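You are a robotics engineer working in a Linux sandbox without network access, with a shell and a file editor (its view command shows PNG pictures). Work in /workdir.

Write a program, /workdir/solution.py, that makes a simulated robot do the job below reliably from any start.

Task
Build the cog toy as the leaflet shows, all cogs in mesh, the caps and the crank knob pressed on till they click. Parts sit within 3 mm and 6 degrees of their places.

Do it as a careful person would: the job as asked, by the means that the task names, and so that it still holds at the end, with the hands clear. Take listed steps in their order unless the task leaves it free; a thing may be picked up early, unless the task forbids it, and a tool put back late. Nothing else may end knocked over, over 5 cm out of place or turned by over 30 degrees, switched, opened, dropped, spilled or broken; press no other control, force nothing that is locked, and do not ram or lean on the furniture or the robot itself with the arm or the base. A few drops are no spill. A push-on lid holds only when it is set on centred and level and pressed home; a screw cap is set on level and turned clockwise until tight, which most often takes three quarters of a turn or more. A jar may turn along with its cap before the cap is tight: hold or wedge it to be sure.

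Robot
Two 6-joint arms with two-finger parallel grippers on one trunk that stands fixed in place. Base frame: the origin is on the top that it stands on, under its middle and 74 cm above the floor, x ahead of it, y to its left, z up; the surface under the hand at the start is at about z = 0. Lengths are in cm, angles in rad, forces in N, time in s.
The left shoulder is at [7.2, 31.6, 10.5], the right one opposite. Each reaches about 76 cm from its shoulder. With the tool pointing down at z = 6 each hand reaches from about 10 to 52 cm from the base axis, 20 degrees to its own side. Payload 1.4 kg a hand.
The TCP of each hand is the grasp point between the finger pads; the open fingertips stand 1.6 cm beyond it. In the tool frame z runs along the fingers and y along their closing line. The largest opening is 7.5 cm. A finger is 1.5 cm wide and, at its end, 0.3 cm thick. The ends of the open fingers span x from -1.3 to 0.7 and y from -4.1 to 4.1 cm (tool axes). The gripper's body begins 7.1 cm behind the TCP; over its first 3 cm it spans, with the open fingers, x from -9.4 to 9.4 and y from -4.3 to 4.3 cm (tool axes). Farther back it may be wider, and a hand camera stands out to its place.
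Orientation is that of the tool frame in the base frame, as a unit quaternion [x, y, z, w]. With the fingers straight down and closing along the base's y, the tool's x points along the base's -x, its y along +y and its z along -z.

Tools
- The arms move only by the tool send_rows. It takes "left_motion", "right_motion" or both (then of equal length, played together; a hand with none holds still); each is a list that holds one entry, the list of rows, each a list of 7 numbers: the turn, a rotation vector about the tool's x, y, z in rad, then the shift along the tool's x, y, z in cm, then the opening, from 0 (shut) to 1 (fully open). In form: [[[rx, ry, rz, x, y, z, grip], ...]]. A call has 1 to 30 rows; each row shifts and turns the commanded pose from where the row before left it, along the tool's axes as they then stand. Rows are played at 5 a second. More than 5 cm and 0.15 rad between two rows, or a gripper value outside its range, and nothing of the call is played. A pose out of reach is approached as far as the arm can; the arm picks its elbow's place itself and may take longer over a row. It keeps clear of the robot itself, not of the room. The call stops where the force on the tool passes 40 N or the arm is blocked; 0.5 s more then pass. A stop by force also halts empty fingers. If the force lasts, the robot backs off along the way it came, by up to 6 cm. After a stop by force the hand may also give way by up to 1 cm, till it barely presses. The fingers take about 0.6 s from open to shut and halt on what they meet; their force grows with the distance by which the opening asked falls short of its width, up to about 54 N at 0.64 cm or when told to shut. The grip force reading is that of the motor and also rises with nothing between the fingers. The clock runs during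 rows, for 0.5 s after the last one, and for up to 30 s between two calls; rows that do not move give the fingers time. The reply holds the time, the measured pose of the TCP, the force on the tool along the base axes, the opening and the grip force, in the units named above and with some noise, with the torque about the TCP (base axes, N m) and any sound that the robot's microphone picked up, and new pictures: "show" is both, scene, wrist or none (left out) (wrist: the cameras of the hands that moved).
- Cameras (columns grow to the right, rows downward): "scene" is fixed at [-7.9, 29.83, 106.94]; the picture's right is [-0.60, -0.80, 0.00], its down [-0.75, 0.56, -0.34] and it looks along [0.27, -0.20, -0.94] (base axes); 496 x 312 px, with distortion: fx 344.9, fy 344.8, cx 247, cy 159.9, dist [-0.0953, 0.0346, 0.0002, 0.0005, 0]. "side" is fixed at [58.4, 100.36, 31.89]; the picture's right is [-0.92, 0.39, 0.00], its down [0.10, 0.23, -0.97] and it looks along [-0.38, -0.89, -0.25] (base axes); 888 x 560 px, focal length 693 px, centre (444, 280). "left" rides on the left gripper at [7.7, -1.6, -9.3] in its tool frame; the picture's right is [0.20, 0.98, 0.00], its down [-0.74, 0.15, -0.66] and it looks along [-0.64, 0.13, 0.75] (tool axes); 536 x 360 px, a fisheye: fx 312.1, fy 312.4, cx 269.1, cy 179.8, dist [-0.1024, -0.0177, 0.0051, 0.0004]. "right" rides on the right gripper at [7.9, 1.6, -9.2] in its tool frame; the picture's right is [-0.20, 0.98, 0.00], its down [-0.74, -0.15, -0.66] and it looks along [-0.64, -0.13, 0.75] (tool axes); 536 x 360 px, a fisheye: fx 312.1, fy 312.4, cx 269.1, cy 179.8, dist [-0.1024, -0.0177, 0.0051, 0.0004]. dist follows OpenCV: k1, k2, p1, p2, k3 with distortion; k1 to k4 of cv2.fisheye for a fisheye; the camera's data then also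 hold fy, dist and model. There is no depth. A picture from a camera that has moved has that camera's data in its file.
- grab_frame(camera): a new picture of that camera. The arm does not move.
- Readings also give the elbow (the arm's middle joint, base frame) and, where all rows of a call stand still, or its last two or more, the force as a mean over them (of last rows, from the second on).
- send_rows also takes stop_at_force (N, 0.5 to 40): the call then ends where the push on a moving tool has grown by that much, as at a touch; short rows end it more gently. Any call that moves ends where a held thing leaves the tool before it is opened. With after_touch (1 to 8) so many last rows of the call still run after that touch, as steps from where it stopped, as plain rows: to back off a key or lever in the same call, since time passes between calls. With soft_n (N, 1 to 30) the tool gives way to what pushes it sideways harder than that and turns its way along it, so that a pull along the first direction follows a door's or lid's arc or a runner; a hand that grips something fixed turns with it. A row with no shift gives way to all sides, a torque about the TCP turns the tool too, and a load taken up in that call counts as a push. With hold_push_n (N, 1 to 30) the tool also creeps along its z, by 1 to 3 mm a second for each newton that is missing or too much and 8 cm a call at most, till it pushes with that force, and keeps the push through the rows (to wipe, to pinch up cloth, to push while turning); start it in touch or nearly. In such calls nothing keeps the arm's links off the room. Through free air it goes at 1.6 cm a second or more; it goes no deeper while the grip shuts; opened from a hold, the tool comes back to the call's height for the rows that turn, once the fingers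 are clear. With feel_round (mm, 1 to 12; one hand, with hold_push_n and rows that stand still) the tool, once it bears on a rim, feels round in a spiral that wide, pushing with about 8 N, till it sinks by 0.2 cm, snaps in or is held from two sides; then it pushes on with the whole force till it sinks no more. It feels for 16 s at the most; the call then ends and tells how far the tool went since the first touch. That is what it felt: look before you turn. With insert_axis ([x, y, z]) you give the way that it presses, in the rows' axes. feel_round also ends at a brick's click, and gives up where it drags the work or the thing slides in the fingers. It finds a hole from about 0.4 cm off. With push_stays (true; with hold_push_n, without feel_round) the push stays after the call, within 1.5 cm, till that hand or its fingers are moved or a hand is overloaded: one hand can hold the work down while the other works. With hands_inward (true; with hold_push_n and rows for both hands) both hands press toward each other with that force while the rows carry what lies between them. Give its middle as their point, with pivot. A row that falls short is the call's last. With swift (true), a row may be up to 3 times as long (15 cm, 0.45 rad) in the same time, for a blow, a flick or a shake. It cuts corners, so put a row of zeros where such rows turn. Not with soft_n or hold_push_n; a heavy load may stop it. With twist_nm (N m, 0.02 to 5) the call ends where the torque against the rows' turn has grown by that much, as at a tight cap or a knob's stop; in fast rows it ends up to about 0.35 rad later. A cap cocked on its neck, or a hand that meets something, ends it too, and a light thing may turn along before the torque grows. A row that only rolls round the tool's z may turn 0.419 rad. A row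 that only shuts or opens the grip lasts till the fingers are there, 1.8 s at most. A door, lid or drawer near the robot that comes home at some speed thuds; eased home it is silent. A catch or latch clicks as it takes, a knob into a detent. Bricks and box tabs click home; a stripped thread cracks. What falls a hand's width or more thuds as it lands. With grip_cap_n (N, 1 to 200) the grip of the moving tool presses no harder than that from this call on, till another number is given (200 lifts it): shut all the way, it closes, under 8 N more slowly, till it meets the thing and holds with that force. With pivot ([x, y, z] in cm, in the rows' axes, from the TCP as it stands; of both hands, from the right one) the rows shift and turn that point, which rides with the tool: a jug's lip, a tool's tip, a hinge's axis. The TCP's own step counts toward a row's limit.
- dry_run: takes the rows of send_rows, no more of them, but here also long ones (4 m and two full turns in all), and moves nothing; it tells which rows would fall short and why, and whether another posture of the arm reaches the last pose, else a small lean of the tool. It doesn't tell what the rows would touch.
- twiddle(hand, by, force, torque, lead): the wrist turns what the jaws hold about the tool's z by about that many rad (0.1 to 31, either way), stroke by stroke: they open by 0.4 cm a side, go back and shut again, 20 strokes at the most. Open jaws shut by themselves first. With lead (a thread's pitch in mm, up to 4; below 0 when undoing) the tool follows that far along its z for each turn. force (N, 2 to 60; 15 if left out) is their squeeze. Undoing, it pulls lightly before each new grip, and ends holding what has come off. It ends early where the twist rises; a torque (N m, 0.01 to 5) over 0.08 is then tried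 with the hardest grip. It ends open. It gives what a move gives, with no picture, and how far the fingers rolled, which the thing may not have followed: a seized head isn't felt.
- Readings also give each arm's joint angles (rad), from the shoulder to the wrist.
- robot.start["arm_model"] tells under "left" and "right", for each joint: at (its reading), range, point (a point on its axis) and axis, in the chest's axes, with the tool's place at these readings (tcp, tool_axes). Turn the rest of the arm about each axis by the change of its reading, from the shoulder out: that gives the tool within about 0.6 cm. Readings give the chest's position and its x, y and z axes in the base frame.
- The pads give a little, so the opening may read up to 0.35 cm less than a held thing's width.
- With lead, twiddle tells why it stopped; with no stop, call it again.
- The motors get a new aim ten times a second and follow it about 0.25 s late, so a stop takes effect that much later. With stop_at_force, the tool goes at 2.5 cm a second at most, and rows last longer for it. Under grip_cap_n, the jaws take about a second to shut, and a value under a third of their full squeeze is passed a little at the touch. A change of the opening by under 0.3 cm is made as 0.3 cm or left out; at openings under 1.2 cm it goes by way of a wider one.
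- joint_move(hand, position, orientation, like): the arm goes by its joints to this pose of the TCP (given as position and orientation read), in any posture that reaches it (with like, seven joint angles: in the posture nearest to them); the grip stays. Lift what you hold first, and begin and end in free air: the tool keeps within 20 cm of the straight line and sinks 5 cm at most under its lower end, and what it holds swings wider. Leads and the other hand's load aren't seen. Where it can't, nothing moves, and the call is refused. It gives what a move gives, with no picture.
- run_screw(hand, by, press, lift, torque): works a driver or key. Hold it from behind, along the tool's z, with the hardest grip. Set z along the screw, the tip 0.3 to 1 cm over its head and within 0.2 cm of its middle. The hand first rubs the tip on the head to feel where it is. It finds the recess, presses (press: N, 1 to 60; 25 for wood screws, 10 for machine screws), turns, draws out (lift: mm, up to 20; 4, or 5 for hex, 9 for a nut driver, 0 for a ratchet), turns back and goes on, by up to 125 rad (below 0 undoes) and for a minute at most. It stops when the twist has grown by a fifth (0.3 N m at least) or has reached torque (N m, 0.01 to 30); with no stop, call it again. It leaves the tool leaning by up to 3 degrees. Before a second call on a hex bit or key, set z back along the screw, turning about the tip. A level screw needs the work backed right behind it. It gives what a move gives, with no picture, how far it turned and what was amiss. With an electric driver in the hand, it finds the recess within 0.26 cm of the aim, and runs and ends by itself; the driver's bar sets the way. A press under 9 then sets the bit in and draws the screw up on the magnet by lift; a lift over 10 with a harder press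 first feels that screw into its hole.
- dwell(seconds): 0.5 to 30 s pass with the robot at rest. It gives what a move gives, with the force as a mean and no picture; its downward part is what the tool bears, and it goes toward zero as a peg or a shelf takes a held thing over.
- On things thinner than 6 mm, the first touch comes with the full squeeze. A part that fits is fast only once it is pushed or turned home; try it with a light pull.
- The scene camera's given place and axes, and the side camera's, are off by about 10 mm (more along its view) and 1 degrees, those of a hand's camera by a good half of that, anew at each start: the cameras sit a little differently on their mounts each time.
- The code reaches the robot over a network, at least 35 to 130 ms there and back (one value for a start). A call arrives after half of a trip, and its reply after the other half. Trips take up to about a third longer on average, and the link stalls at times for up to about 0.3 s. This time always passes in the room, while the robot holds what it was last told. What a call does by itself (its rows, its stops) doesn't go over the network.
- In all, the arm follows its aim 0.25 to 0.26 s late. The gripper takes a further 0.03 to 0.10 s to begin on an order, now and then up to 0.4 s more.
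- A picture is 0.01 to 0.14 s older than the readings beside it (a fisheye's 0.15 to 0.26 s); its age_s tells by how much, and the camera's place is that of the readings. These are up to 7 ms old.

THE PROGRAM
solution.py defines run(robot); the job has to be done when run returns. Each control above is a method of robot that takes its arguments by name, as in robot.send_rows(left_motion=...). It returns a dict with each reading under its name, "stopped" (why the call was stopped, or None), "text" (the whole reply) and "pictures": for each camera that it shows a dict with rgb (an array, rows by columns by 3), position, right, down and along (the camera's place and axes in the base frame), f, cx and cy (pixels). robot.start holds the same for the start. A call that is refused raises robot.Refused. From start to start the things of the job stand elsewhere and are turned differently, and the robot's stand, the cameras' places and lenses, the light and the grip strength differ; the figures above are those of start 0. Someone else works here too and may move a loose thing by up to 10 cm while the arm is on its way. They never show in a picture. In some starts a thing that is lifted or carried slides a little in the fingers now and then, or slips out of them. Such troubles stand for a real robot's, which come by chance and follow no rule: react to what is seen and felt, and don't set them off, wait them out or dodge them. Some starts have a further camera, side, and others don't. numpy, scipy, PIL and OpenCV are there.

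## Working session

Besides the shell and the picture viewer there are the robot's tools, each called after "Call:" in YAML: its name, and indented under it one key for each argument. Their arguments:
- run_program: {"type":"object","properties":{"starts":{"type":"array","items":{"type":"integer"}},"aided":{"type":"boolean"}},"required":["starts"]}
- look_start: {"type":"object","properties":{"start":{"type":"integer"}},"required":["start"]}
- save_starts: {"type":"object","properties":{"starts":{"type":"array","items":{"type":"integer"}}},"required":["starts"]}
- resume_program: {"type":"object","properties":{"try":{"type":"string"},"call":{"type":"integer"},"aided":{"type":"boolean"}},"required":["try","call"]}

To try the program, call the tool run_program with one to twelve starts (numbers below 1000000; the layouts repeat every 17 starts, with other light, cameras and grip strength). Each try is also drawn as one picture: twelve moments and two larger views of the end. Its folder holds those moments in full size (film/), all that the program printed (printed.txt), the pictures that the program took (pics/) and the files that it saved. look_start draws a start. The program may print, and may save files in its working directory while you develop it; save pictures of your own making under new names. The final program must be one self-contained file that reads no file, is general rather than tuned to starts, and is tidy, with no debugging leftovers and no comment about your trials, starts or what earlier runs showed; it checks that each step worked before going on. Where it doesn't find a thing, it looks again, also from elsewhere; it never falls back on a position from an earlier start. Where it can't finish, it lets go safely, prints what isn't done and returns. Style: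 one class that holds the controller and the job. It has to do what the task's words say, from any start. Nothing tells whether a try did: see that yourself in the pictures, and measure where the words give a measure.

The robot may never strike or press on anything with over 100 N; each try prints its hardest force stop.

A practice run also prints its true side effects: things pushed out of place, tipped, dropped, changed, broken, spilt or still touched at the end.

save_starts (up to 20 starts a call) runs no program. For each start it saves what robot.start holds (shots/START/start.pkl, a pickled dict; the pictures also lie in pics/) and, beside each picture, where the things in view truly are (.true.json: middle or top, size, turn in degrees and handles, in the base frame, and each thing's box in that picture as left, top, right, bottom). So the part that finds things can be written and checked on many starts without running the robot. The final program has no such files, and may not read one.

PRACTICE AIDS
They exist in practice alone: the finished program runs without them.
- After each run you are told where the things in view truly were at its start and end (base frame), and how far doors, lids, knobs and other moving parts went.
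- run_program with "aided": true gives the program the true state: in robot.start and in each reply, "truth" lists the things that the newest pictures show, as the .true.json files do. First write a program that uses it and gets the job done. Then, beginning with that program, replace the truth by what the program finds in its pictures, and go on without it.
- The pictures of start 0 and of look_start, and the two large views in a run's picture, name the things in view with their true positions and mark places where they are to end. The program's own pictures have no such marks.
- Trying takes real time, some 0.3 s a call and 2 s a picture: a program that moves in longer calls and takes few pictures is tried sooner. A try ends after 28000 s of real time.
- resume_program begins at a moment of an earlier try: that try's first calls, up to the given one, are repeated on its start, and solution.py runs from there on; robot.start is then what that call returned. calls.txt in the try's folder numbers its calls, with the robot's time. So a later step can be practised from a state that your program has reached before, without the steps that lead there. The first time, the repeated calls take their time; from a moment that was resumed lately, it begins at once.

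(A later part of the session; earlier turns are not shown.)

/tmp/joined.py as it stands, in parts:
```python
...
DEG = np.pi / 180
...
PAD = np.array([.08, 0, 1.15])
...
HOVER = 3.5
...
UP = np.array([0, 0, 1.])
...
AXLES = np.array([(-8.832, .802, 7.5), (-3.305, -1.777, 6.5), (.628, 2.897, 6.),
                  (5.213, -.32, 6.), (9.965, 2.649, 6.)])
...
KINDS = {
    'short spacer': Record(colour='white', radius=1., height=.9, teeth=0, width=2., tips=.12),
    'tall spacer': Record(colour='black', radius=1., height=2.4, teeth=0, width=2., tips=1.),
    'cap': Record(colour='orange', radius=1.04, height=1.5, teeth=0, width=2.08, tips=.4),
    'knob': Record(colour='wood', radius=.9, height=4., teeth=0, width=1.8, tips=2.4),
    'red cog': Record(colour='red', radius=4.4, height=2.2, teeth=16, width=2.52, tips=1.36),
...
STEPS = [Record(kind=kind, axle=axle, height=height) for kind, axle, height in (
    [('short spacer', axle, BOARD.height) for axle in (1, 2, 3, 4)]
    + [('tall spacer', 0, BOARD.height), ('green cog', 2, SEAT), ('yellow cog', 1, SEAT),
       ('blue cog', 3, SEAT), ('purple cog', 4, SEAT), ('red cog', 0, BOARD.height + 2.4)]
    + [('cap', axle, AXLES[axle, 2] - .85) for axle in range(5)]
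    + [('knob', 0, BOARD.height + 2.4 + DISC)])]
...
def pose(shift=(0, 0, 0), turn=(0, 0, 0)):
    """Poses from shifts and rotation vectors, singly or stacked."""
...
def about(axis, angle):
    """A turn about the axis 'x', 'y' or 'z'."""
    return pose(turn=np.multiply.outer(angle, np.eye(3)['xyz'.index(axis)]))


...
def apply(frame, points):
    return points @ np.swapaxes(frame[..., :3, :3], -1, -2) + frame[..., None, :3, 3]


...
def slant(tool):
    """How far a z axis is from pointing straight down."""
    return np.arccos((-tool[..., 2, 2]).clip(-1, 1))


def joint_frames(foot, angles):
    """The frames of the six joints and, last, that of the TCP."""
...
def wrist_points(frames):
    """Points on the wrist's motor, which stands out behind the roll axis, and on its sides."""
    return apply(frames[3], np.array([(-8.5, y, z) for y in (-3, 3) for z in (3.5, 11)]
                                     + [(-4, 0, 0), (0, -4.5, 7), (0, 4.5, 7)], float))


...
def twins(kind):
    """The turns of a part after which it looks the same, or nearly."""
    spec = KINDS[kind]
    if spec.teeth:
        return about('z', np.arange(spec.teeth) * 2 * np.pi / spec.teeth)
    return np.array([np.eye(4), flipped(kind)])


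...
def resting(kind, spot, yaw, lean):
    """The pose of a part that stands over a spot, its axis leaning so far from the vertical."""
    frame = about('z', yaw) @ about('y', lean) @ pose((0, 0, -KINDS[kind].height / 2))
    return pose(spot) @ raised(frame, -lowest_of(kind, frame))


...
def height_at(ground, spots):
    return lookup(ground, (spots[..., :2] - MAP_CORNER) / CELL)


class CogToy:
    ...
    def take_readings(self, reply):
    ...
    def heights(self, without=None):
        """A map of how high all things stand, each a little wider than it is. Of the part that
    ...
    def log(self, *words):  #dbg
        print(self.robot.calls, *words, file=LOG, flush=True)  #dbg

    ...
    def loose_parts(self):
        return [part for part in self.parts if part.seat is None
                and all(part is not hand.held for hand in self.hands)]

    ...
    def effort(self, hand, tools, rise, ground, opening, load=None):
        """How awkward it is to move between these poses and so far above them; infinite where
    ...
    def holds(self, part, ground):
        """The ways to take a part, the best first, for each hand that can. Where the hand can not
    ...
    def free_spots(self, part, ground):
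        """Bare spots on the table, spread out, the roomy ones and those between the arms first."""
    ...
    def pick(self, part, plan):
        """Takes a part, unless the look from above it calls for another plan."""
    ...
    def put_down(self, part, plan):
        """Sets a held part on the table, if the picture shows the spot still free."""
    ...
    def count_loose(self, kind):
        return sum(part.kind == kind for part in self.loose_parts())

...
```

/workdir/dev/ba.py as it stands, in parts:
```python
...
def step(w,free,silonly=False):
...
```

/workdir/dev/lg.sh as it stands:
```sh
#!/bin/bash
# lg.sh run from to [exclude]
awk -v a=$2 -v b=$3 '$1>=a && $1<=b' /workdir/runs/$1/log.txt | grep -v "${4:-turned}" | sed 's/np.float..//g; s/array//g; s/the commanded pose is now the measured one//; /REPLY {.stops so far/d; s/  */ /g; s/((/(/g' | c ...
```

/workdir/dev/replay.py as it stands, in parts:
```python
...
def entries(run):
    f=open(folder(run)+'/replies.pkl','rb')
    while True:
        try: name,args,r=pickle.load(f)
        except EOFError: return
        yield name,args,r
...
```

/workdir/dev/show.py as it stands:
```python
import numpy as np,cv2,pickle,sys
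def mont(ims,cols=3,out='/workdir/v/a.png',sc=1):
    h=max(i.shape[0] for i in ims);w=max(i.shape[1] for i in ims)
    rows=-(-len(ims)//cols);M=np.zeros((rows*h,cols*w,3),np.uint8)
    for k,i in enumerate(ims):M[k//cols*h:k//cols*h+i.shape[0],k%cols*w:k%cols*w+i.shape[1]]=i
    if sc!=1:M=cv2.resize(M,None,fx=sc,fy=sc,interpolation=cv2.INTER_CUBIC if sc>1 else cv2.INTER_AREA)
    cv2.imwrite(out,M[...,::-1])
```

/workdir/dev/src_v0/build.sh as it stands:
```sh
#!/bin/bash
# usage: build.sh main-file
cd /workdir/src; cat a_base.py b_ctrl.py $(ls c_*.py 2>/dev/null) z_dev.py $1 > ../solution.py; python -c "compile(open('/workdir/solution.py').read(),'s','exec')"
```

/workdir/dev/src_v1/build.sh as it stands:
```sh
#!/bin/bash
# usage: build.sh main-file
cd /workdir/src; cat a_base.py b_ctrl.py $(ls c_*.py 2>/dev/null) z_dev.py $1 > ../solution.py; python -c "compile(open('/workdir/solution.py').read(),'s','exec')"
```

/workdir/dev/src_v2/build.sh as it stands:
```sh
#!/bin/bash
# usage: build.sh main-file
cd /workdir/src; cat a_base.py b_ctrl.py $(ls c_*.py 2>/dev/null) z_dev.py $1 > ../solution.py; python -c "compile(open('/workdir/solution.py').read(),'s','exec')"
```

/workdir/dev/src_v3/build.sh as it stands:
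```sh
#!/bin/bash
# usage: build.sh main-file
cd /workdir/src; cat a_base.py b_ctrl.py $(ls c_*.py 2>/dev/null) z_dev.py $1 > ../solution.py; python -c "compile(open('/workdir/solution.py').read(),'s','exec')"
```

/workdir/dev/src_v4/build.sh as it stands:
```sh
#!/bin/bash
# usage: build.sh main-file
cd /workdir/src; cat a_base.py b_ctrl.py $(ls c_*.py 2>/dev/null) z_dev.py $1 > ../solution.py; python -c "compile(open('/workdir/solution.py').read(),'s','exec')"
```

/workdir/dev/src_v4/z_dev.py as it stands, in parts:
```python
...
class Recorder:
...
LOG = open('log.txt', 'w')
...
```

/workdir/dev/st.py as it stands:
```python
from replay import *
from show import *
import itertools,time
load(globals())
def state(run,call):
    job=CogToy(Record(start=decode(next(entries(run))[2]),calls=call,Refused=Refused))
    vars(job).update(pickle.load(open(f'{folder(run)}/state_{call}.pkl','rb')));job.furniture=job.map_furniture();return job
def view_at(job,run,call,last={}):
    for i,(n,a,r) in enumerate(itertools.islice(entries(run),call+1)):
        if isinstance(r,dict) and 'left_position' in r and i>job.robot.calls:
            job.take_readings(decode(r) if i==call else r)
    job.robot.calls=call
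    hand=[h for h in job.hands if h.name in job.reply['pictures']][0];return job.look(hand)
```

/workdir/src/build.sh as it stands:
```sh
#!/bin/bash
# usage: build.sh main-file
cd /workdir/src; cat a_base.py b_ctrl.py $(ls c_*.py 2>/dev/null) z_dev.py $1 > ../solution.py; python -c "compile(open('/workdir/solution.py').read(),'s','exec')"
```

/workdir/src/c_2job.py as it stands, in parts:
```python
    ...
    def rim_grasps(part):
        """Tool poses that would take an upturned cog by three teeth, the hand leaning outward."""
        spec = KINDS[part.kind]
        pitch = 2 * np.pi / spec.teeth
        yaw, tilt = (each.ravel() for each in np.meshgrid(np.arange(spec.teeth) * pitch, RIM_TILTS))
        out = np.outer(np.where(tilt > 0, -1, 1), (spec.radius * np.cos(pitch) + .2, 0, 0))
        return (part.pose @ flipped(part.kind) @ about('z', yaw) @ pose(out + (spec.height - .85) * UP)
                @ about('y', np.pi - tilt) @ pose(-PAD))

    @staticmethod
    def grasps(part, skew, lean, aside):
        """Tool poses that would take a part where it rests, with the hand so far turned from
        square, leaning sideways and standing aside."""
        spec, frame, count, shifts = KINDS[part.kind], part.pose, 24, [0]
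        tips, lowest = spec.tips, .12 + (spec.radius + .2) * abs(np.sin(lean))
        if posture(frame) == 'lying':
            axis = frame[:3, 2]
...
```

Call:
resume_program:
  try: "020_start7"
  call: 219
  aided: true

```text
start 7: the program ran to its end; ended at 430 s after 48 calls; force stops 0; side effects: none; picture: runs/021_start7/film.png
truly, at the start (base frame, cm): cog board middle [26.2, -1.2, 3.7], turned -179.0 degrees; red cog middle [18.9, -23.7, 1.1], turned 62.0 degrees; tall spacer middle [15.1, 17.1, 1.2], turned -99.0 degrees; yellow cog middle [3.4, 14.7, 1.4], turned -151.0 degrees; short spacer middle [51.0, 22.3, 0.5], turned 55.0 degrees; green cog middle [59.9, -29.3, 1.1], turned 157.0 degrees; short spacer middle [36.4, 27.9, 0.5], turned -33.0 degrees; blue cog middle [31.7, 14.3, 1.1], turned 144.0 degrees; short spacer middle [44.0, -17.6, 0.5], turned 61.0 degrees; purple cog middle [24.5, -45.2, 1.1], turned 0.0 degrees; short spacer middle [29.3, -14.7, 0.5], turned -170.0 degrees; axle cap middle [44.7, -4.7, 0.8], turned 147.0 degrees; axle cap middle [41.8, 14.5, 0.8], turned 7.0 degrees; axle cap middle [46.0, 9.3, 0.8], turned -100.0 degrees; axle cap middle [49.0, -0.6, 0.8], turned -15.0 degrees; axle cap middle [34.1, -40.5, 0.8], turned -115.0 degrees
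truly, at the end (base frame, cm): cog board middle [26.2, -1.1, 3.7], turned -179.0 degrees; red cog middle [18.9, -23.7, 1.1], turned 62.0 degrees; tall spacer middle [35.0, -1.8, 3.2], turned 16.0 degrees; yellow cog middle [3.4, 14.7, 1.4], turned -151.0 degrees; short spacer middle [29.6, 0.7, 2.5], turned -47.0 degrees; green cog middle [25.6, -4.0, 4.0], turned -78.0 degrees; short spacer middle [21.0, -0.9, 2.5], turned -84.0 degrees; blue cog middle [31.7, 14.3, 1.1], turned 144.0 degrees; short spacer middle [16.3, -3.9, 2.5], turned 124.0 degrees; purple cog middle [24.5, -45.2, 1.1], turned 0.0 degrees; short spacer middle [25.7, -4.0, 2.5], turned -154.0 degrees; axle cap middle [44.7, -4.7, 0.8], turned 147.0 degrees; axle cap middle [41.8, 14.5, 0.8], turned 7.0 degrees; axle cap middle [46.0, 9.3, 0.8], turned -100.0 degrees; axle cap middle [49.0, -0.6, 0.8], turned -15.0 degrees; axle cap middle [34.1, -40.5, 0.8], turned -115.0 degrees
The cog toy is built.
```

```bash
cd /workdir; dev/lg.sh 021_start7 0 30 "turned\|travel\|seen" 150 | head -24; cat > src/m_flip.py <<'E'


class Flipper(CogToy):
    flips = {}

    def advance(self, step):
        if KINDS[step.kind].teeth and self.flips.get(step.kind, 0) < 4 and self.count_loose(step.kind) and not any(h.held for h in self.hands):
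            self.flips[step.kind] = self.flips.get(step.kind, 0) + 1
            part = next(p for p in self.loose_parts() if p.kind == step.kind)
            ground = self.heights(without=part)
            spots = self.free_spots(part, ground)[:8]
            goals = np.concatenate([resting(part.kind, spots[:, None] + h * UP, np.arange(12) * np.pi / 6, 125 * DEG) for h in (1, 2.5, 4)], 1)
            goals = (goals[:, :, None] @ twins(part.kind)).reshape(1, -1, 4, 4)
            best = Record(cost=np.inf)
            for o in self.holds(part, ground):
                for take, c, opening in list(zip(o.takes, o.cost, o.openings))[::1]:
                    if slant(part.pose @ take) < 29 * DEG:
                        continue
                    tools = goals[0] @ take
                    k = np.flatnonzero(slant(tools) < 97 * DEG)
                    if len(k):
                        cost = self.effort(o.hand, tools[k], HOVER, ground, o.width + 1) + c + tools[k, 2, 3] / 3
                        if cost.min() < best.cost:
                            best = Record(cost=cost.min(), hand=o.hand, take=take, width=o.width, opening=opening, goal=goals[0, k[cost.argmin()]], on_board=False)
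            self.log('== FLIP', step.kind, best.cost)
            if np.isfinite(best.cost):
                self.pick(part, best)
                if best.hand.held:
                    self.flips[step.kind] = 9
                    self.put_down(part, best)
            return
        super().advance(step)


def run(robot):
    Flipper(Recorder(robot)).run()
    LOG.flush()
    print('; '.join(line.strip().replace('TROUBLE ', '')[:60] for line in open('log.txt') if 'TROUBLE' in line)[:500])
E
src/build.sh m_flip.py
```

```text
0 == search green cog
7 seat [0.94 0.94 0.94] [0. 0. 0.]
7 new green cog [31.17 -7.27 3.06] inverted 0.9 False
7 == green cog 2 free ([31.21, -7.4 , 4.16]), 'inverted', (76.8)) right [ 31.5 -19. 5.45] open 5.2 lean 0.0 tilts 48 66
10 hover (0.83), 118, ([-0.01, 0.08, 0.03, 0. , 0. , 0. ]), ([0.09, 0.04, 0.03])) [0. 0.]
11 glide [ 0.01 -0.07 -2.47] miss [0.03 0.06 0.24] [ 0.26 -0.02 0.03] F [0.2, -0.4, 0.3]
12 glide [-0.03 -0.06 -1.04] miss [0.02 0.03 0.02] [ 0.25 0.02 -0.16] F [-0.5, -0.8, 0.4]
13 gripped 3.48
14 glide [0. 0. 3.5] miss [-0.14 -0.19 -0.44] [-0.32 0.17 -0.12] F [-0.1, 0.3, -0.8]
14 == green cog 2 held ([31.11, -7.6 , 7.23]), 'inverted', (74.2)) right [ 31.5 -19. 5.45] open 3.5 lean -0.0 tilts 48 66
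16 held 0.83 0 82 [-0.08 0.04 -0.13 0.01 0.02 -0. ]
17 glide [-0.11 0.01 -2.97] miss [0.1 0.06 0.04] [ 0.23 -0.01 -0.22] F [0.5, 0.4, 0.2]
18 glide [ 0. 0. -0.94] miss [ 0.01 -0.02 0.09] [-0.12 -0.04 -0.2 ] F [-0.5, 0.4, -0.1]
20 glide [0. 0. 3.5] miss [-0.05 0.02 -0.22] [-0.14 0.56 -0.29] F [0.7, -0.6, -0.1]
20 == search green cog
27 seat [0.94 0. 0.94] [0. 0. 0.]
27 new green cog [ 31.91 -22.54 1.09] upright 0.87 False
27 == green cog 2 free ([ 31.83, -22.59, -0.03]), 'upright', (0.1)) right board open 4.1 lean 0.0 tilts 0 0
30 hover (0.86), 164, ([-0.07, -0.05, 0.04, -0. , -0. , 0. ]), ([0.03, 0.01, 0.06])) [0. 0.]
```

Call:
run_program:
  starts: [3,12]
  aided: true

```text
start 3: the program ran to its end; ended at 497 s after 351 calls; force stops 0; side effects: none; picture: runs/022_start3/film.png
truly, at the start (base frame, cm): cog board middle [28.8, 19.7, 3.7], turned -88.0 degrees; red cog middle [18.7, -3.3, 1.1], turned -100.0 degrees; tall spacer middle [19.6, 48.5, 1.2], turned 132.0 degrees; yellow cog middle [44.8, 30.1, 1.4], turned 127.0 degrees; short spacer middle [36.7, 58.8, 0.5], turned 144.0 degrees; green cog middle [12.6, -16.7, 1.1], turned 49.0 degrees; short spacer middle [37.5, 52.6, 0.5], turned 180.0 degrees; blue cog middle [8.0, 44.8, 1.1], turned -14.0 degrees; short spacer middle [39.4, -0.2, 0.5], turned 115.0 degrees; purple cog middle [51.3, -11.3, 1.1], turned -170.0 degrees; short spacer middle [12.8, 18.2, 0.5], turned -161.0 degrees; axle cap middle [44.9, 40.5, 0.8], turned 120.0 degrees; axle cap middle [8.8, 55.1, 0.8], turned -174.0 degrees; axle cap middle [25.8, 52.1, 0.8], turned 178.0 degrees; axle cap middle [29.4, -7.7, 0.8], turned -26.0 degrees; axle cap middle [40.9, 9.8, 0.8], turned 137.0 degrees
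truly, at the end (base frame, cm): cog board middle [28.8, 19.7, 3.7], turned -88.0 degrees; red cog middle [29.2, 28.6, 5.5], turned -3.0 degrees; tall spacer middle [29.3, 28.5, 3.2], turned 85.0 degrees; yellow cog middle [26.9, 23.0, 4.3], turned 145.0 degrees; short spacer middle [28.7, 14.5, 2.5], turned -5.0 degrees; green cog middle [31.7, 19.2, 4.0], turned 76.0 degrees; short spacer middle [31.7, 19.2, 2.5], turned 93.0 degrees; blue cog middle [28.6, 14.5, 4.0], turned -150.0 degrees; short spacer middle [31.8, 9.9, 2.5], turned 130.0 degrees; purple cog middle [31.7, 9.9, 4.0], turned 0.0 degrees; axle cap middle [28.6, 14.5, 5.9], turned 19.0 degrees; axle cap middle [26.9, 23.0, 6.4], turned 97.0 degrees; axle cap middle [29.3, 28.6, 7.4], turned 133.0 degrees; axle cap middle [31.7, 9.9, 5.9], turned -101.0 degrees; axle cap middle [31.7, 19.2, 5.9], turned 76.0 degrees; crank knob middle [32.0, 28.4, 7.6], turned 97.0 degrees
The cog toy is built.

start 12: the program ran to its end; ended at 525 s after 357 calls; force stops 0; side effects: none; picture: runs/022_start12/film.png
truly, at the start (base frame, cm): cog board middle [28.7, 16.2, 3.7], turned -90.0 degrees; red cog middle [11.9, 1.2, 1.1], turned -108.0 degrees; tall spacer middle [45.9, 16.0, 1.2], turned 140.0 degrees; yellow cog middle [18.7, 42.7, 1.4], turned 133.0 degrees; short spacer middle [37.1, 50.4, 0.5], turned 38.0 degrees; green cog middle [16.9, -23.2, 1.1], turned -107.0 degrees; short spacer middle [15.9, 10.3, 0.5], turned 64.0 degrees; blue cog middle [39.6, 41.6, 1.1], turned 11.0 degrees; short spacer middle [45.0, 30.8, 0.5], turned 61.0 degrees; purple cog middle [41.5, -22.0, 1.1], turned -97.0 degrees; short spacer middle [41.4, 10.5, 0.5], turned -70.0 degrees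; axle cap middle [31.4, 45.5, 0.8], turned -75.0 degrees; axle cap middle [27.0, 61.8, 0.8], turned 2.0 degrees; axle cap middle [47.0, 8.6, 0.8], turned 74.0 degrees; axle cap middle [29.5, -24.2, 0.8], turned 158.0 degrees; axle cap middle [18.1, -11.3, 0.8], turned 87.0 degrees
truly, at the end (base frame, cm): cog board middle [28.7, 16.2, 3.7], turned -90.0 degrees; red cog middle [29.5, 25.0, 5.5], turned -35.0 degrees; tall spacer middle [29.5, 25.0, 3.2], turned 107.0 degrees; yellow cog middle [26.9, 19.5, 4.3], turned 21.0 degrees; short spacer middle [28.5, 11.0, 2.5], turned -51.0 degrees; green cog middle [31.6, 15.7, 4.0], turned -179.0 degrees; blue cog middle [28.5, 11.0, 4.0], turned -64.0 degrees; short spacer middle [27.0, 19.5, 2.5], turned 30.0 degrees; purple cog middle [31.5, 6.3, 4.0], turned 75.0 degrees; short spacer middle [31.7, 15.6, 2.5], turned -70.0 degrees; axle cap middle [29.5, 25.0, 7.4], turned -119.0 degrees; axle cap middle [31.6, 15.6, 5.9], turned -86.0 degrees; axle cap middle [28.5, 11.0, 5.9], turned -30.0 degrees; axle cap middle [31.4, 6.3, 5.9], turned -52.0 degrees; axle cap middle [27.0, 19.5, 6.4], turned 70.0 degrees; crank knob middle [31.7, 23.5, 7.6], turned 59.0 degrees
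The cog toy is built.
```

```bash
cd /workdir; grep -h "FLIP" runs/022*/log.txt | cut -c1-60 | tr '\n' '|'; grep -h -c "inverted" runs/022*/log.txt; python dev/t_press.py 022
```

```text
130 == FLIP green cog inf|130 == FLIP green cog inf|130 == FLIP green cog inf|130 == FLIP green cog inf|148 == FLIP yellow cog inf|148 == FLIP yellow cog inf|148 == FLIP yellow cog inf|148 == FLIP yellow cog inf|168 == FLIP blue cog inf|168 == FLIP blue cog inf|168 == FLIP blue cog inf|168 == FLIP blue cog inf|187 == FLIP purple cog inf|187 == FLIP purple cog inf|187 == FLIP purple cog inf|187 == FLIP purple cog inf|206 == FLIP red cog inf|206 == FLIP red cog inf|206 == FLIP red cog inf|206 == FLIP red cog inf|133 == FLIP green cog inf|133 == FLIP green cog inf|133 == FLIP green cog inf|133 == FLIP green cog inf|149 == FLIP yellow cog inf|149 == FLIP yellow cog inf|149 == FLIP yellow cog inf|149 == FLIP yellow cog inf|166 == FLIP blue cog inf|166 == FLIP blue cog inf|166 == FLIP blue cog inf|166 == FLIP blue cog inf|183 == FLIP purple cog inf|183 == FLIP purple cog inf|183 == FLIP purple cog inf|183 == FLIP purple cog inf|204 == FLIP red cog inf|204 == FLIP red cog inf|204 == FLIP red cog inf|204 == FLIP red cog inf|0
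0
cap 10 sink [0.22 0.23 0.3  0.34 0.34] then [0.1  0.11 0.19 0.24 0.25]
knob 2 sink [0.18 0.18 0.19 0.2  0.2 ] then [0.19 0.2  0.24 0.29 0.29]
```

```bash
cd /workdir; sed -i 's/for h in (1, 2.5, 4)/for h in (3, 5, 6.5, 8)/; s/125 \* DEG/130 * DEG/; s/< 97 \* DEG/< 102 * DEG/' src/m_flip.py; cat > dev/t_flip.py <<'E'
from st import *
exec(open('/workdir/src/m_flip.py').read())
job=state('022_start3',130);job.__class__=Flipper;job.log=print;job.pick=lambda *a:print(slant(a[0].pose@a[1].take)/DEG,slant(a[1].goal@a[1].take)/DEG,a[1].goal[:3,3])
for s in STEPS[5:10]: job.advance(s)
E
cd dev; python t_flip.py
```

```text
Traceback (most recent call last):
  File "/workdir/dev/t_flip.py", line 3, in <module>
    job=state('022_start3',130);job.__class__=Flipper;job.log=print;job.pick=lambda *a:print(slant(a[0].pose@a[1].take)/DEG,slant(a[1].goal@a[1].take)/DEG,a[1].goal[:3,3])
  File "/workdir/dev/st.py", line 7, in state
    vars(job).update(pickle.load(open(f'{folder(run)}/state_{call}.pkl','rb')));job.furniture=job.map_furniture();return job
                                 ~~~~^^^^^^^^^^^^^^^^^^^^^^^^^^^^^^^^^^^^^^^^
FileNotFoundError: [Errno 2] No such file or directory: '/workdir/runs/022_start3/state_130.pkl'
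```

```bash
cd /workdir; ls runs/022_start3 | tr '\n' ' ' | cut -c1-700
```

```text
calls.txt film film.png log.txt pics printed.txt replies.pkl solution.py state_103.pkl state_115.pkl state_122.pkl state_133.pkl state_140.pkl state_149.pkl state_156.pkl state_166.pkl state_173.pkl state_183.pkl state_192.pkl state_204.pkl state_213.pkl state_224.pkl state_230.pkl state_242.pkl state_250.pkl state_262.pkl state_270.pkl state_280.pkl state_287.pkl state_298.pkl state_306.pkl state_316.pkl state_322.pkl state_329.pkl state_337.pkl state_44.pkl state_51.pkl state_60.pkl state_68.pkl state_77.pkl state_84.pkl state_96.pkl 
```

```bash
cd /workdir/dev; sed -i 's/,130)/,133)/' t_flip.py; python t_flip.py; ../src/build.sh m_flip.py
```

```text
== FLIP green cog inf
== FLIP yellow cog inf
== FLIP blue cog inf
== FLIP purple cog inf
== FLIP red cog 9.781339625808783
44.00000000000003 86.26143658415025 [ 36.73 -21.42  12.13]
```

```bash
cd /workdir; python - <<'E'
s=open('src/m_flip.py').read()
a=s.index("            goals = np.concatenate");b=s.index("            self.log('== FLIP'")
s=s[:a]+'''            spec = KINDS[part.kind]
            goals = resting(part.kind, spots[:, None] + max(0, 8.6 - 2 * spec.radius) * UP, np.arange(12) * np.pi / 6, 108 * DEG)
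            goals = (goals[:, :, None] @ twins(part.kind)).reshape(-1, 4, 4)
            best = Record(cost=np.inf)
            takes = twins(part.kind) @ pose((-spec.radius * np.cos(2 * np.pi / spec.teeth) - .3, 0, .9)) @ about('y', np.pi - 42 * DEG) @ pose(-PAD)
            for hand in self.hands:
                for take, c in zip(takes, self.effort(hand, part.pose @ takes, HOVER, ground, 5.2)):
                    tools = goals @ take
                    k = np.flatnonzero(slant(tools) < 70 * DEG)
                    if len(k) and np.isfinite(c):
                        cost = self.effort(hand, tools[k], HOVER, ground, 4.6) + c
                        if cost.min() < best.cost:
                            best = Record(cost=cost.min(), hand=hand, take=take, width=3.6, opening=5.2, goal=goals[k[cost.argmin()]], on_board=False)
'''+s[b:]
open('src/m_flip.py','w').write(s)
E
cd dev; python t_flip.py; ../src/build.sh m_flip.py
```

```text
== FLIP green cog 2.180162885431867
42.00000000000001 65.99999999999997 [11.48  8.09  5.92]
== FLIP yellow cog 2.1886193244829046
42.00000000000003 65.99999999999997 [11.36  7.89  4.87]
== FLIP blue cog 7.017297245296064
42.00000000000002 65.99999999999999 [11.48  8.09  5.4 ]
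== FLIP purple cog 1.3201548514040142
42.00000000000001 65.99999999999999 [ 32.02 -32.41   5.92]
== FLIP red cog 1.5840842911718567
42.00000000000001 65.99999999999999 [ 9.59 -8.02  4.55]
```

Call:
run_program:
  starts: [3,12]
  aided: true

```text
start 3: the program ran to its end; ended at 751 s after 498 calls; force stops 0; side effects: none; picture: runs/023_start3/film.png
truly, at the start (base frame, cm): cog board middle [28.8, 19.7, 3.7], turned -88.0 degrees; red cog middle [18.7, -3.3, 1.1], turned -100.0 degrees; tall spacer middle [19.6, 48.5, 1.2], turned 132.0 degrees; yellow cog middle [44.8, 30.1, 1.4], turned 127.0 degrees; short spacer middle [36.7, 58.8, 0.5], turned 144.0 degrees; green cog middle [12.6, -16.7, 1.1], turned 49.0 degrees; short spacer middle [37.5, 52.6, 0.5], turned 180.0 degrees; blue cog middle [8.0, 44.8, 1.1], turned -14.0 degrees; short spacer middle [39.4, -0.2, 0.5], turned 115.0 degrees; purple cog middle [51.3, -11.3, 1.1], turned -170.0 degrees; short spacer middle [12.8, 18.2, 0.5], turned -161.0 degrees; axle cap middle [44.9, 40.5, 0.8], turned 120.0 degrees; axle cap middle [8.8, 55.1, 0.8], turned -174.0 degrees; axle cap middle [25.8, 52.1, 0.8], turned 178.0 degrees; axle cap middle [29.4, -7.7, 0.8], turned -26.0 degrees; axle cap middle [40.9, 9.8, 0.8], turned 137.0 degrees
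truly, at the end (base frame, cm): cog board middle [28.8, 19.7, 3.7], turned -88.0 degrees; red cog middle [29.4, 28.5, 5.5], turned -161.0 degrees; tall spacer middle [29.3, 28.6, 3.2], turned 85.0 degrees; yellow cog middle [26.9, 22.9, 4.3], turned -136.0 degrees; short spacer middle [28.7, 14.5, 2.5], turned 4.0 degrees; green cog middle [31.7, 19.2, 4.0], turned 123.0 degrees; short spacer middle [26.9, 23.0, 2.5], turned 101.0 degrees; blue cog middle [28.6, 14.5, 4.0], turned -139.0 degrees; short spacer middle [31.7, 9.9, 2.5], turned 27.0 degrees; purple cog middle [31.8, 9.9, 4.0], turned 105.0 degrees; axle cap middle [28.6, 14.5, 5.9], turned 21.0 degrees; axle cap middle [26.9, 23.0, 6.4], turned 96.0 degrees; axle cap middle [29.3, 28.6, 7.4], turned 133.0 degrees; axle cap middle [31.7, 9.9, 5.9], turned 4.0 degrees; axle cap middle [31.7, 19.2, 5.9], turned 96.0 degrees; crank knob middle [26.8, 27.7, 7.6], turned 61.0 degrees
The cog toy is built.
151 stopped in row 7 (left hand): the arm was blocked (forea; 194 stopped in row 4 (left hand): the arm was blocked (forea

start 12: the program ran to its end; ended at 802 s after 560 calls; force stops 0; side effects: none; picture: runs/023_start12/film.png
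truly, at the start (base frame, cm): cog board middle [28.7, 16.2, 3.7], turned -90.0 degrees; red cog middle [11.9, 1.2, 1.1], turned -108.0 degrees; tall spacer middle [45.9, 16.0, 1.2], turned 140.0 degrees; yellow cog middle [18.7, 42.7, 1.4], turned 133.0 degrees; short spacer middle [37.1, 50.4, 0.5], turned 38.0 degrees; green cog middle [16.9, -23.2, 1.1], turned -107.0 degrees; short spacer middle [15.9, 10.3, 0.5], turned 64.0 degrees; blue cog middle [39.6, 41.6, 1.1], turned 11.0 degrees; short spacer middle [45.0, 30.8, 0.5], turned 61.0 degrees; purple cog middle [41.5, -22.0, 1.1], turned -97.0 degrees; short spacer middle [41.4, 10.5, 0.5], turned -70.0 degrees; axle cap middle [31.4, 45.5, 0.8], turned -75.0 degrees; axle cap middle [27.0, 61.8, 0.8], turned 2.0 degrees; axle cap middle [47.0, 8.6, 0.8], turned 74.0 degrees; axle cap middle [29.5, -24.2, 0.8], turned 158.0 degrees; axle cap middle [18.1, -11.3, 0.8], turned 87.0 degrees
truly, at the end (base frame, cm): cog board middle [28.8, 16.2, 3.7], turned -90.0 degrees; red cog middle [29.5, 25.0, 5.5], turned -173.0 degrees; tall spacer middle [29.6, 25.0, 3.2], turned 99.0 degrees; yellow cog middle [27.0, 19.5, 4.3], turned 74.0 degrees; short spacer middle [28.5, 11.0, 2.5], turned -6.0 degrees; green cog middle [31.7, 15.6, 4.0], turned -145.0 degrees; blue cog middle [28.5, 11.0, 4.0], turned -3.0 degrees; short spacer middle [27.0, 19.5, 2.5], turned 73.0 degrees; purple cog middle [31.5, 6.3, 4.0], turned 145.0 degrees; short spacer middle [31.7, 15.6, 2.5], turned -121.0 degrees; axle cap middle [29.5, 25.0, 7.4], turned -119.0 degrees; axle cap middle [27.0, 19.5, 6.4], turned -87.0 degrees; axle cap middle [28.5, 11.0, 5.9], turned -31.0 degrees; axle cap middle [31.4, 6.3, 5.9], turned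 -52.0 degrees; axle cap middle [31.6, 15.6, 5.9], turned 70.0 degrees; crank knob middle [26.8, 24.6, 7.6], turned 55.0 degrees
The cog toy is built.
147 the green cog slipped out of the fingers; 212 there is no clear way; 227 there is no clear way; 242 there is no clear way; 257 there is no clear way; 288 the blue cog slipped out of the fingers; 403 the red cog slipped out of the fingers
```

```bash
cd /workdir; for r in runs/023*; do echo $r; grep -E "FLIP|TROUBLE|  new|== search|free.*(inverted|lying)" $r/log.txt | awk '$1>60' | sed 's/np.float..//g; s/array//g; s/  */ /g' | cut -c1-80 | tr '\n' '|' | cut -c1-3500; echo; done
```

```text
runs/023_start12
134 == FLIP green cog 1.5157261760175345|147 TROUBLE the green cog slipped out of the fingers|147 == search green cog|156 new green cog [ 17.14 -26.52 1.03] inverted 0.83 False|156 new knob [16.76 49.86 0.96] lying 0.77 False|156 == green cog 2 free (([ 17.16, -26.39, 2.15]), 'inverted', (77.4)) left [45.|173 == search green cog|180 new green cog [45.25 22.25 1.12] upright 0.86 False|196 == FLIP yellow cog 4.969453527676647|212 TROUBLE there is no clear way|212 == FLIP yellow cog 4.969453527676647|227 TROUBLE there is no clear way|227 == FLIP yellow cog 4.969453527676647|242 TROUBLE there is no clear way|242 == FLIP yellow cog 4.969453527676647|257 TROUBLE there is no clear way|276 == FLIP blue cog 1.357158551264796|288 TROUBLE the blue cog slipped out of the fingers|288 == search blue cog|295 new blue cog [40.36 40.56 1.06] upright 0.86 False|312 == FLIP purple cog 1.1054856666833035|326 == search purple cog|333 new purple cog [12.53 48.11 1.04] inverted 0.94 False|333 == purple cog 4 free (([12.51, 48.06, 2.14]), 'inverted', (78.0)) left [45. |346 == search purple cog|353 new purple cog [44.82 21.78 1.11] upright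 0.87 False|370 == FLIP red cog 1.3524602841317275|385 == search red cog|392 new red cog [15.13 48.71 1.04] inverted 0.95 False|392 == red cog 0 free (([15.07, 48.74, 2.12]), 'inverted', (77.5)) left [45. 19.|403 TROUBLE the red cog slipped out of the fingers|403 == search red cog|410 new red cog [44.48 25.49 1.11] upright 0.76 False|520 == knob 0 free (([35.46, -4.2 , 0.84]), 'lying', (6.9)) left [22.36 42.24 0.|

runs/023_start3
135 == FLIP green cog 2.1223167219657117|151 TROUBLE stopped in row 7 (left hand): the arm was blocked (forearm on someth|172 == FLIP yellow cog 2.121212493381762|175 == search yellow cog|182 new yellow cog [44.57 23.7 1.39] upright 0.87 True|182 == FLIP yellow cog 2.6707671227270833|194 TROUBLE stopped in row 4 (left hand): the arm was blocked (forearm on someth|219 == FLIP blue cog inf|219 == FLIP blue cog inf|219 == FLIP blue cog inf|219 == FLIP blue cog inf|236 == FLIP purple cog 1.2116926084072963|252 == search purple cog|259 new purple cog [ 30.24 -26.16 1.03] inverted 0.95 False|259 == purple cog 4 free (([ 30.22, -26.23, 2.18]), 'inverted', (77.8)) left [27|276 == search purple cog|283 new purple cog [24.91 44.56 1.09] upright 0.87 False|302 == FLIP red cog 1.5349365004510287|319 == search red cog|326 new red cog [ 26.63 -22.4 1.08] inverted 0.89 False|326 == red cog 0 free (([ 26.49, -22.42, 2.21]), 'inverted', (77.6)) left [27.63|342 == search red cog|350 new red cog [37.28 45.13 1.11] upright 0.78 False|462 == knob 0 free (([48.18, 19.29, 0.69]), 'lying', (7.7)) left [16.26 48.14 0.|
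```

```bash
cd /workdir; dev/lg.sh 023_start3 144 156 "turned" 260;  dev/lg.sh 023_start12 140 147 "turned" 160; dev/lg.sh 023_start12 283 288 "turned" 160; dev/lg.sh 023_start12 394 403 "turned" 160; dev/lg.sh 023_start12 196 212 "turned" 200 | tail -4; grep -h gripped runs/023*/log.txt | awk '$3>3 && $3<4' | tr '\n' ' '
```

```text
146 travel left [12.86 10.48 12.06] way 3 rows 31 1.24 0.6
148 held 0.64 0 106 [-0.08 0.04 -0.07 -0. -0. -0.02]
149 glide [ 0.12 0.28 -2.79] miss [-0.1 -0.1 1.08] [-0.5 -0.39 -0.6 ] F [-2.1, -0.9, 2.5]
150 REPLY {'stopped': 'stopped in row 7 (left hand): the arm was blocked (forearm on something outside); ', 'hardest press of base, trunk or arm so far': '48 N', 'stops so far': 1} opening 3.46
151 REPLY {'hardest press of base, trunk or arm so far': '48 N', 'stops so far': 1} opening 3.46
151 glide [ 0. 0. -1.98] miss [-0.1 0.07 2.1 ] [-0.23 -0.83 -0.1 ] F [-1.3, -0.3, 1.4]
151 TROUBLE stopped in row 7 (left hand): the arm was blocked (forearm on something outside); 
151 == green cog 2 held ([11.3 , 8.04, 7.83]), 'lying', (2.7)) left [37.5 48. 0. ] open 3.5 lean -0.04 tilts 67 41
152 travel left [34.91 45.66 5.32] way 5 rows 24 0.85 0.08
153 REPLY {'hardest press of base, trunk or arm so far': '48 N', 'stops so far': 1} opening 3.46
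153 held 0.62 0 107 [-0.01 -0.09 0.12 0.01 -0. 0.02]
154 REPLY {'hardest press of base, trunk or arm so far': '48 N', 'stops so far': 1} opening 3.46
154 glide [ 0.08 0.23 -2.48] miss [ 0.18 0.05 -0.05] [0.36 0. 0.05] F [0.6, -0.1, -0.1]
155 REPLY {'hardest press of base, trunk or arm so far': '48 N', 'stops so far': 1} opening 3.46
155 glide [ 0. 0. -0.85] miss [0.18 0.1 0.16] [ 0.08 -0.23 0.08] F [-0.1, 0.3, 1.0]
156 REPLY {'hardest press of base, trunk or arm so far': '48 N', 'stops so far': 1} opening 4.56
140 glide [ 0.33 -0.21 -3.08] miss [-0.17 -0.12 0.14] [-0.32 -0.33 -0.18] F [0.0, -1.2, -0.3]
141 glide [ 0.17 0.12 -0.94] miss [-0.14 -0.07 -0.03] [ 0.14 -0.07 0.01] F [-1.1, 2.1, 3.6]
142 gripped 3.47
143 glide [0. 0. 3.5] miss [ 0.04 0.42 -1.03] [1. 0.19 0.13] F [-0.2, 0.0, -0.1]
144 travel left [45. 21.21 12.06] way 3 rows 34 0.65 0.15
145 REPLY {'stopped': 'stopped in row 6 (left hand): the held thing left the tool; '} opening 0.0
147 TROUBLE the green cog slipped out of the fingers
147 == search green cog
283 gripped 3.45
284 glide [0. 0. 3.5] miss [-0.23 -0.09 -0.51] [-0.14 0.58 -0.03] F [0.6, 0.3, -0.3]
285 travel left [42.55 39.14 12.1 ] way 2 rows 23 1.84 0.75
286 REPLY {'stopped': 'stopped in row 7 (left hand): the held thing left the tool; '} opening 0.0
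288 TROUBLE the blue cog slipped out of the fingers
288 == search blue cog
394 travel left [10.21 47.54 5.66] way 1 rows 21 1.82 1.2
395 hover (0.69), 166, ([ 0.11, 0.12, -0.02, 0. , -0. , -0. ]), ([0.07, 0.03, 0.02])) [0. 0.]
396 glide [ 0.13 0.06 -2.69] miss [0.02 0.03 0.1 ] [ 0.65 -0.05 -0.05] F [0.1, 0.2, 0.7]
397 glide [-0.02 -0.03 -0.9 ] miss [ 0.08 -0.1 -0.15] [-0.12 -0.14 0.17] F [0.6, -0.3, 1.1]
398 gripped 3.52
399 glide [0. 0. 3.5] miss [-0. -0.18 -0.2 ] [-0.43 -0.05 -0.09] F [-0.1, -1.2, -0.2]
399 == red cog 0 held ([15.18, 48.69, 5.41]), 'inverted', (74.6)) left [45. 19. 4.02] open 3.5 lean -0.01 tilts 44 70
400 travel left [45.03 20.96 12.05] way 1 rows 23 1.26 1.04
401 REPLY {'stopped': 'stopped in row 26 (left hand): the held thing left the tool; '} opening 0.0
403 TROUBLE the red cog slipped out of the fingers
403 == search red cog
196 == FLIP yellow cog 4.969453527676647
212 travel left [12.96 42.25 5.18] way 5 rows False -0.4 1.2
212 TROUBLE there is no clear way
212 == FLIP yellow cog 4.969453527676647
142   gripped 3.47 165   gripped 3.47 283   gripped 3.45 318   gripped 3.47 339   gripped 3.5 377   gripped 3.5 398   gripped 3.52 142   gripped 3.46 188   gripped 3.48 244   gripped 3.46 268   gripped 3.49 310   gripped 3.5 335   gripped 3.52 
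```

```bash
cd /workdir/dev; cat > t_arm.py <<'E'
from st import *
run,a,b=sys.argv[1],int(sys.argv[2]),int(sys.argv[3])
job=state(run,a)
for i,(n,_,r) in enumerate(itertools.islice(entries(run),b+1)):
    if i==b: job.take_readings(r);print(r['time'])
h=job.hands[0];F=joint_frames(h.foot,h.angles);g=job.heights()
print('angles',h.angles/DEG,'board',job.board.pose[:3,3])
for f in F: print(f[:3,3],'x',f[:3,0],'z',f[:3,2],height_at(g,f[:3,3]))
W=wrist_points(F);print(np.c_[W,height_at(g,W)])
print(apply(job.board.pose,AXLES))
E
python t_arm.py 023_start3 135 150; python t_arm.py 023_start3 182 193 | head -9; ls ../runs/023_start3/film; sed -n 150p ../runs/023_start3/calls.txt
```

```text
208.6
angles [-16.79  -0.52 148.4   62.68  64.9  -57.41] board [29.66 19.3   0.  ]
[ 6.01 29.99 10.51] x [ 0.96 -0.29  0.  ] z [0. 0. 1.] 14.0
[ 7.92 29.41 10.51] x [ 0.96 -0.29  0.01] z [-0.01  0.    1.  ] 14.0
[ 7.7  29.48 36.91] x [-0.81  0.24 -0.53] z [ 0.51 -0.15 -0.85] 14.0
[25.03 24.25 19.35] x [-0.82  0.25  0.51] z [-0.49  0.15 -0.86] 1.98
[21.46 25.33 13.02] x [-0.82  0.25  0.51] z [-0.47 -0.8  -0.37] 1.98
[21.46 25.33 13.02] x [-0.18 -0.32  0.93] z [-0.47 -0.8  -0.37] 1.98
[12.87 10.48 11.02] x [-0.18 -0.32  0.93] z [-0.47 -0.8  -0.37] 0.0
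[[29.47 19.78 12.01  1.98]
 [25.82 20.88  5.56  1.98]
 [31.2  25.52 12.01  1.98]
 [27.55 26.62  5.56  1.98]
 [28.33 23.26 17.32  6.44]
 [20.33 20.97 13.32  0.  ]
 [22.93 29.59 13.32  1.98]]
[[30.29 28.15  7.5 ]
 [27.82 22.57  6.5 ]
 [32.57 18.73  6.  ]
 [29.44 14.09  6.  ]
 [32.5   9.39  6.  ]]
279.7
angles [-16.27  -1.09 149.31  60.39  63.3  -60.68] board [29.65 19.29  0.  ]
[ 6.01 29.99 10.51] x [ 0.96 -0.28  0.  ] z [0. 0. 1.] 14.0
[ 7.93 29.43 10.51] x [ 0.96 -0.28  0.02] z [-0.02  0.01  1.  ] 14.0
[ 7.45 29.57 36.91] x [-0.82  0.24 -0.53] z [ 0.51 -0.15 -0.85] 14.0
[24.73 24.53 19.24] x [-0.84  0.25  0.48] z [-0.46  0.13 -0.88] 1.98
[21.35 25.51 12.78] x [-0.84  0.25  0.48] z [-0.46 -0.8  -0.39] 1.98
[21.35 25.51 12.78] x [-0.16 -0.36  0.92] z [-0.46 -0.8  -0.39] 1.98
[13.   10.61 10.24] x [-0.16 -0.36  0.92] z [-0.46 -0.8  -0.39] 0.0
00_0s.png
01_39s.png
02_67s.png
03_102s.png
04_134s.png
05_187s.png
06_232s.png
07_326s.png
08_405s.png
09_564s.png
10_659s.png
11_751s.png
150 208.6 s send_rows
```

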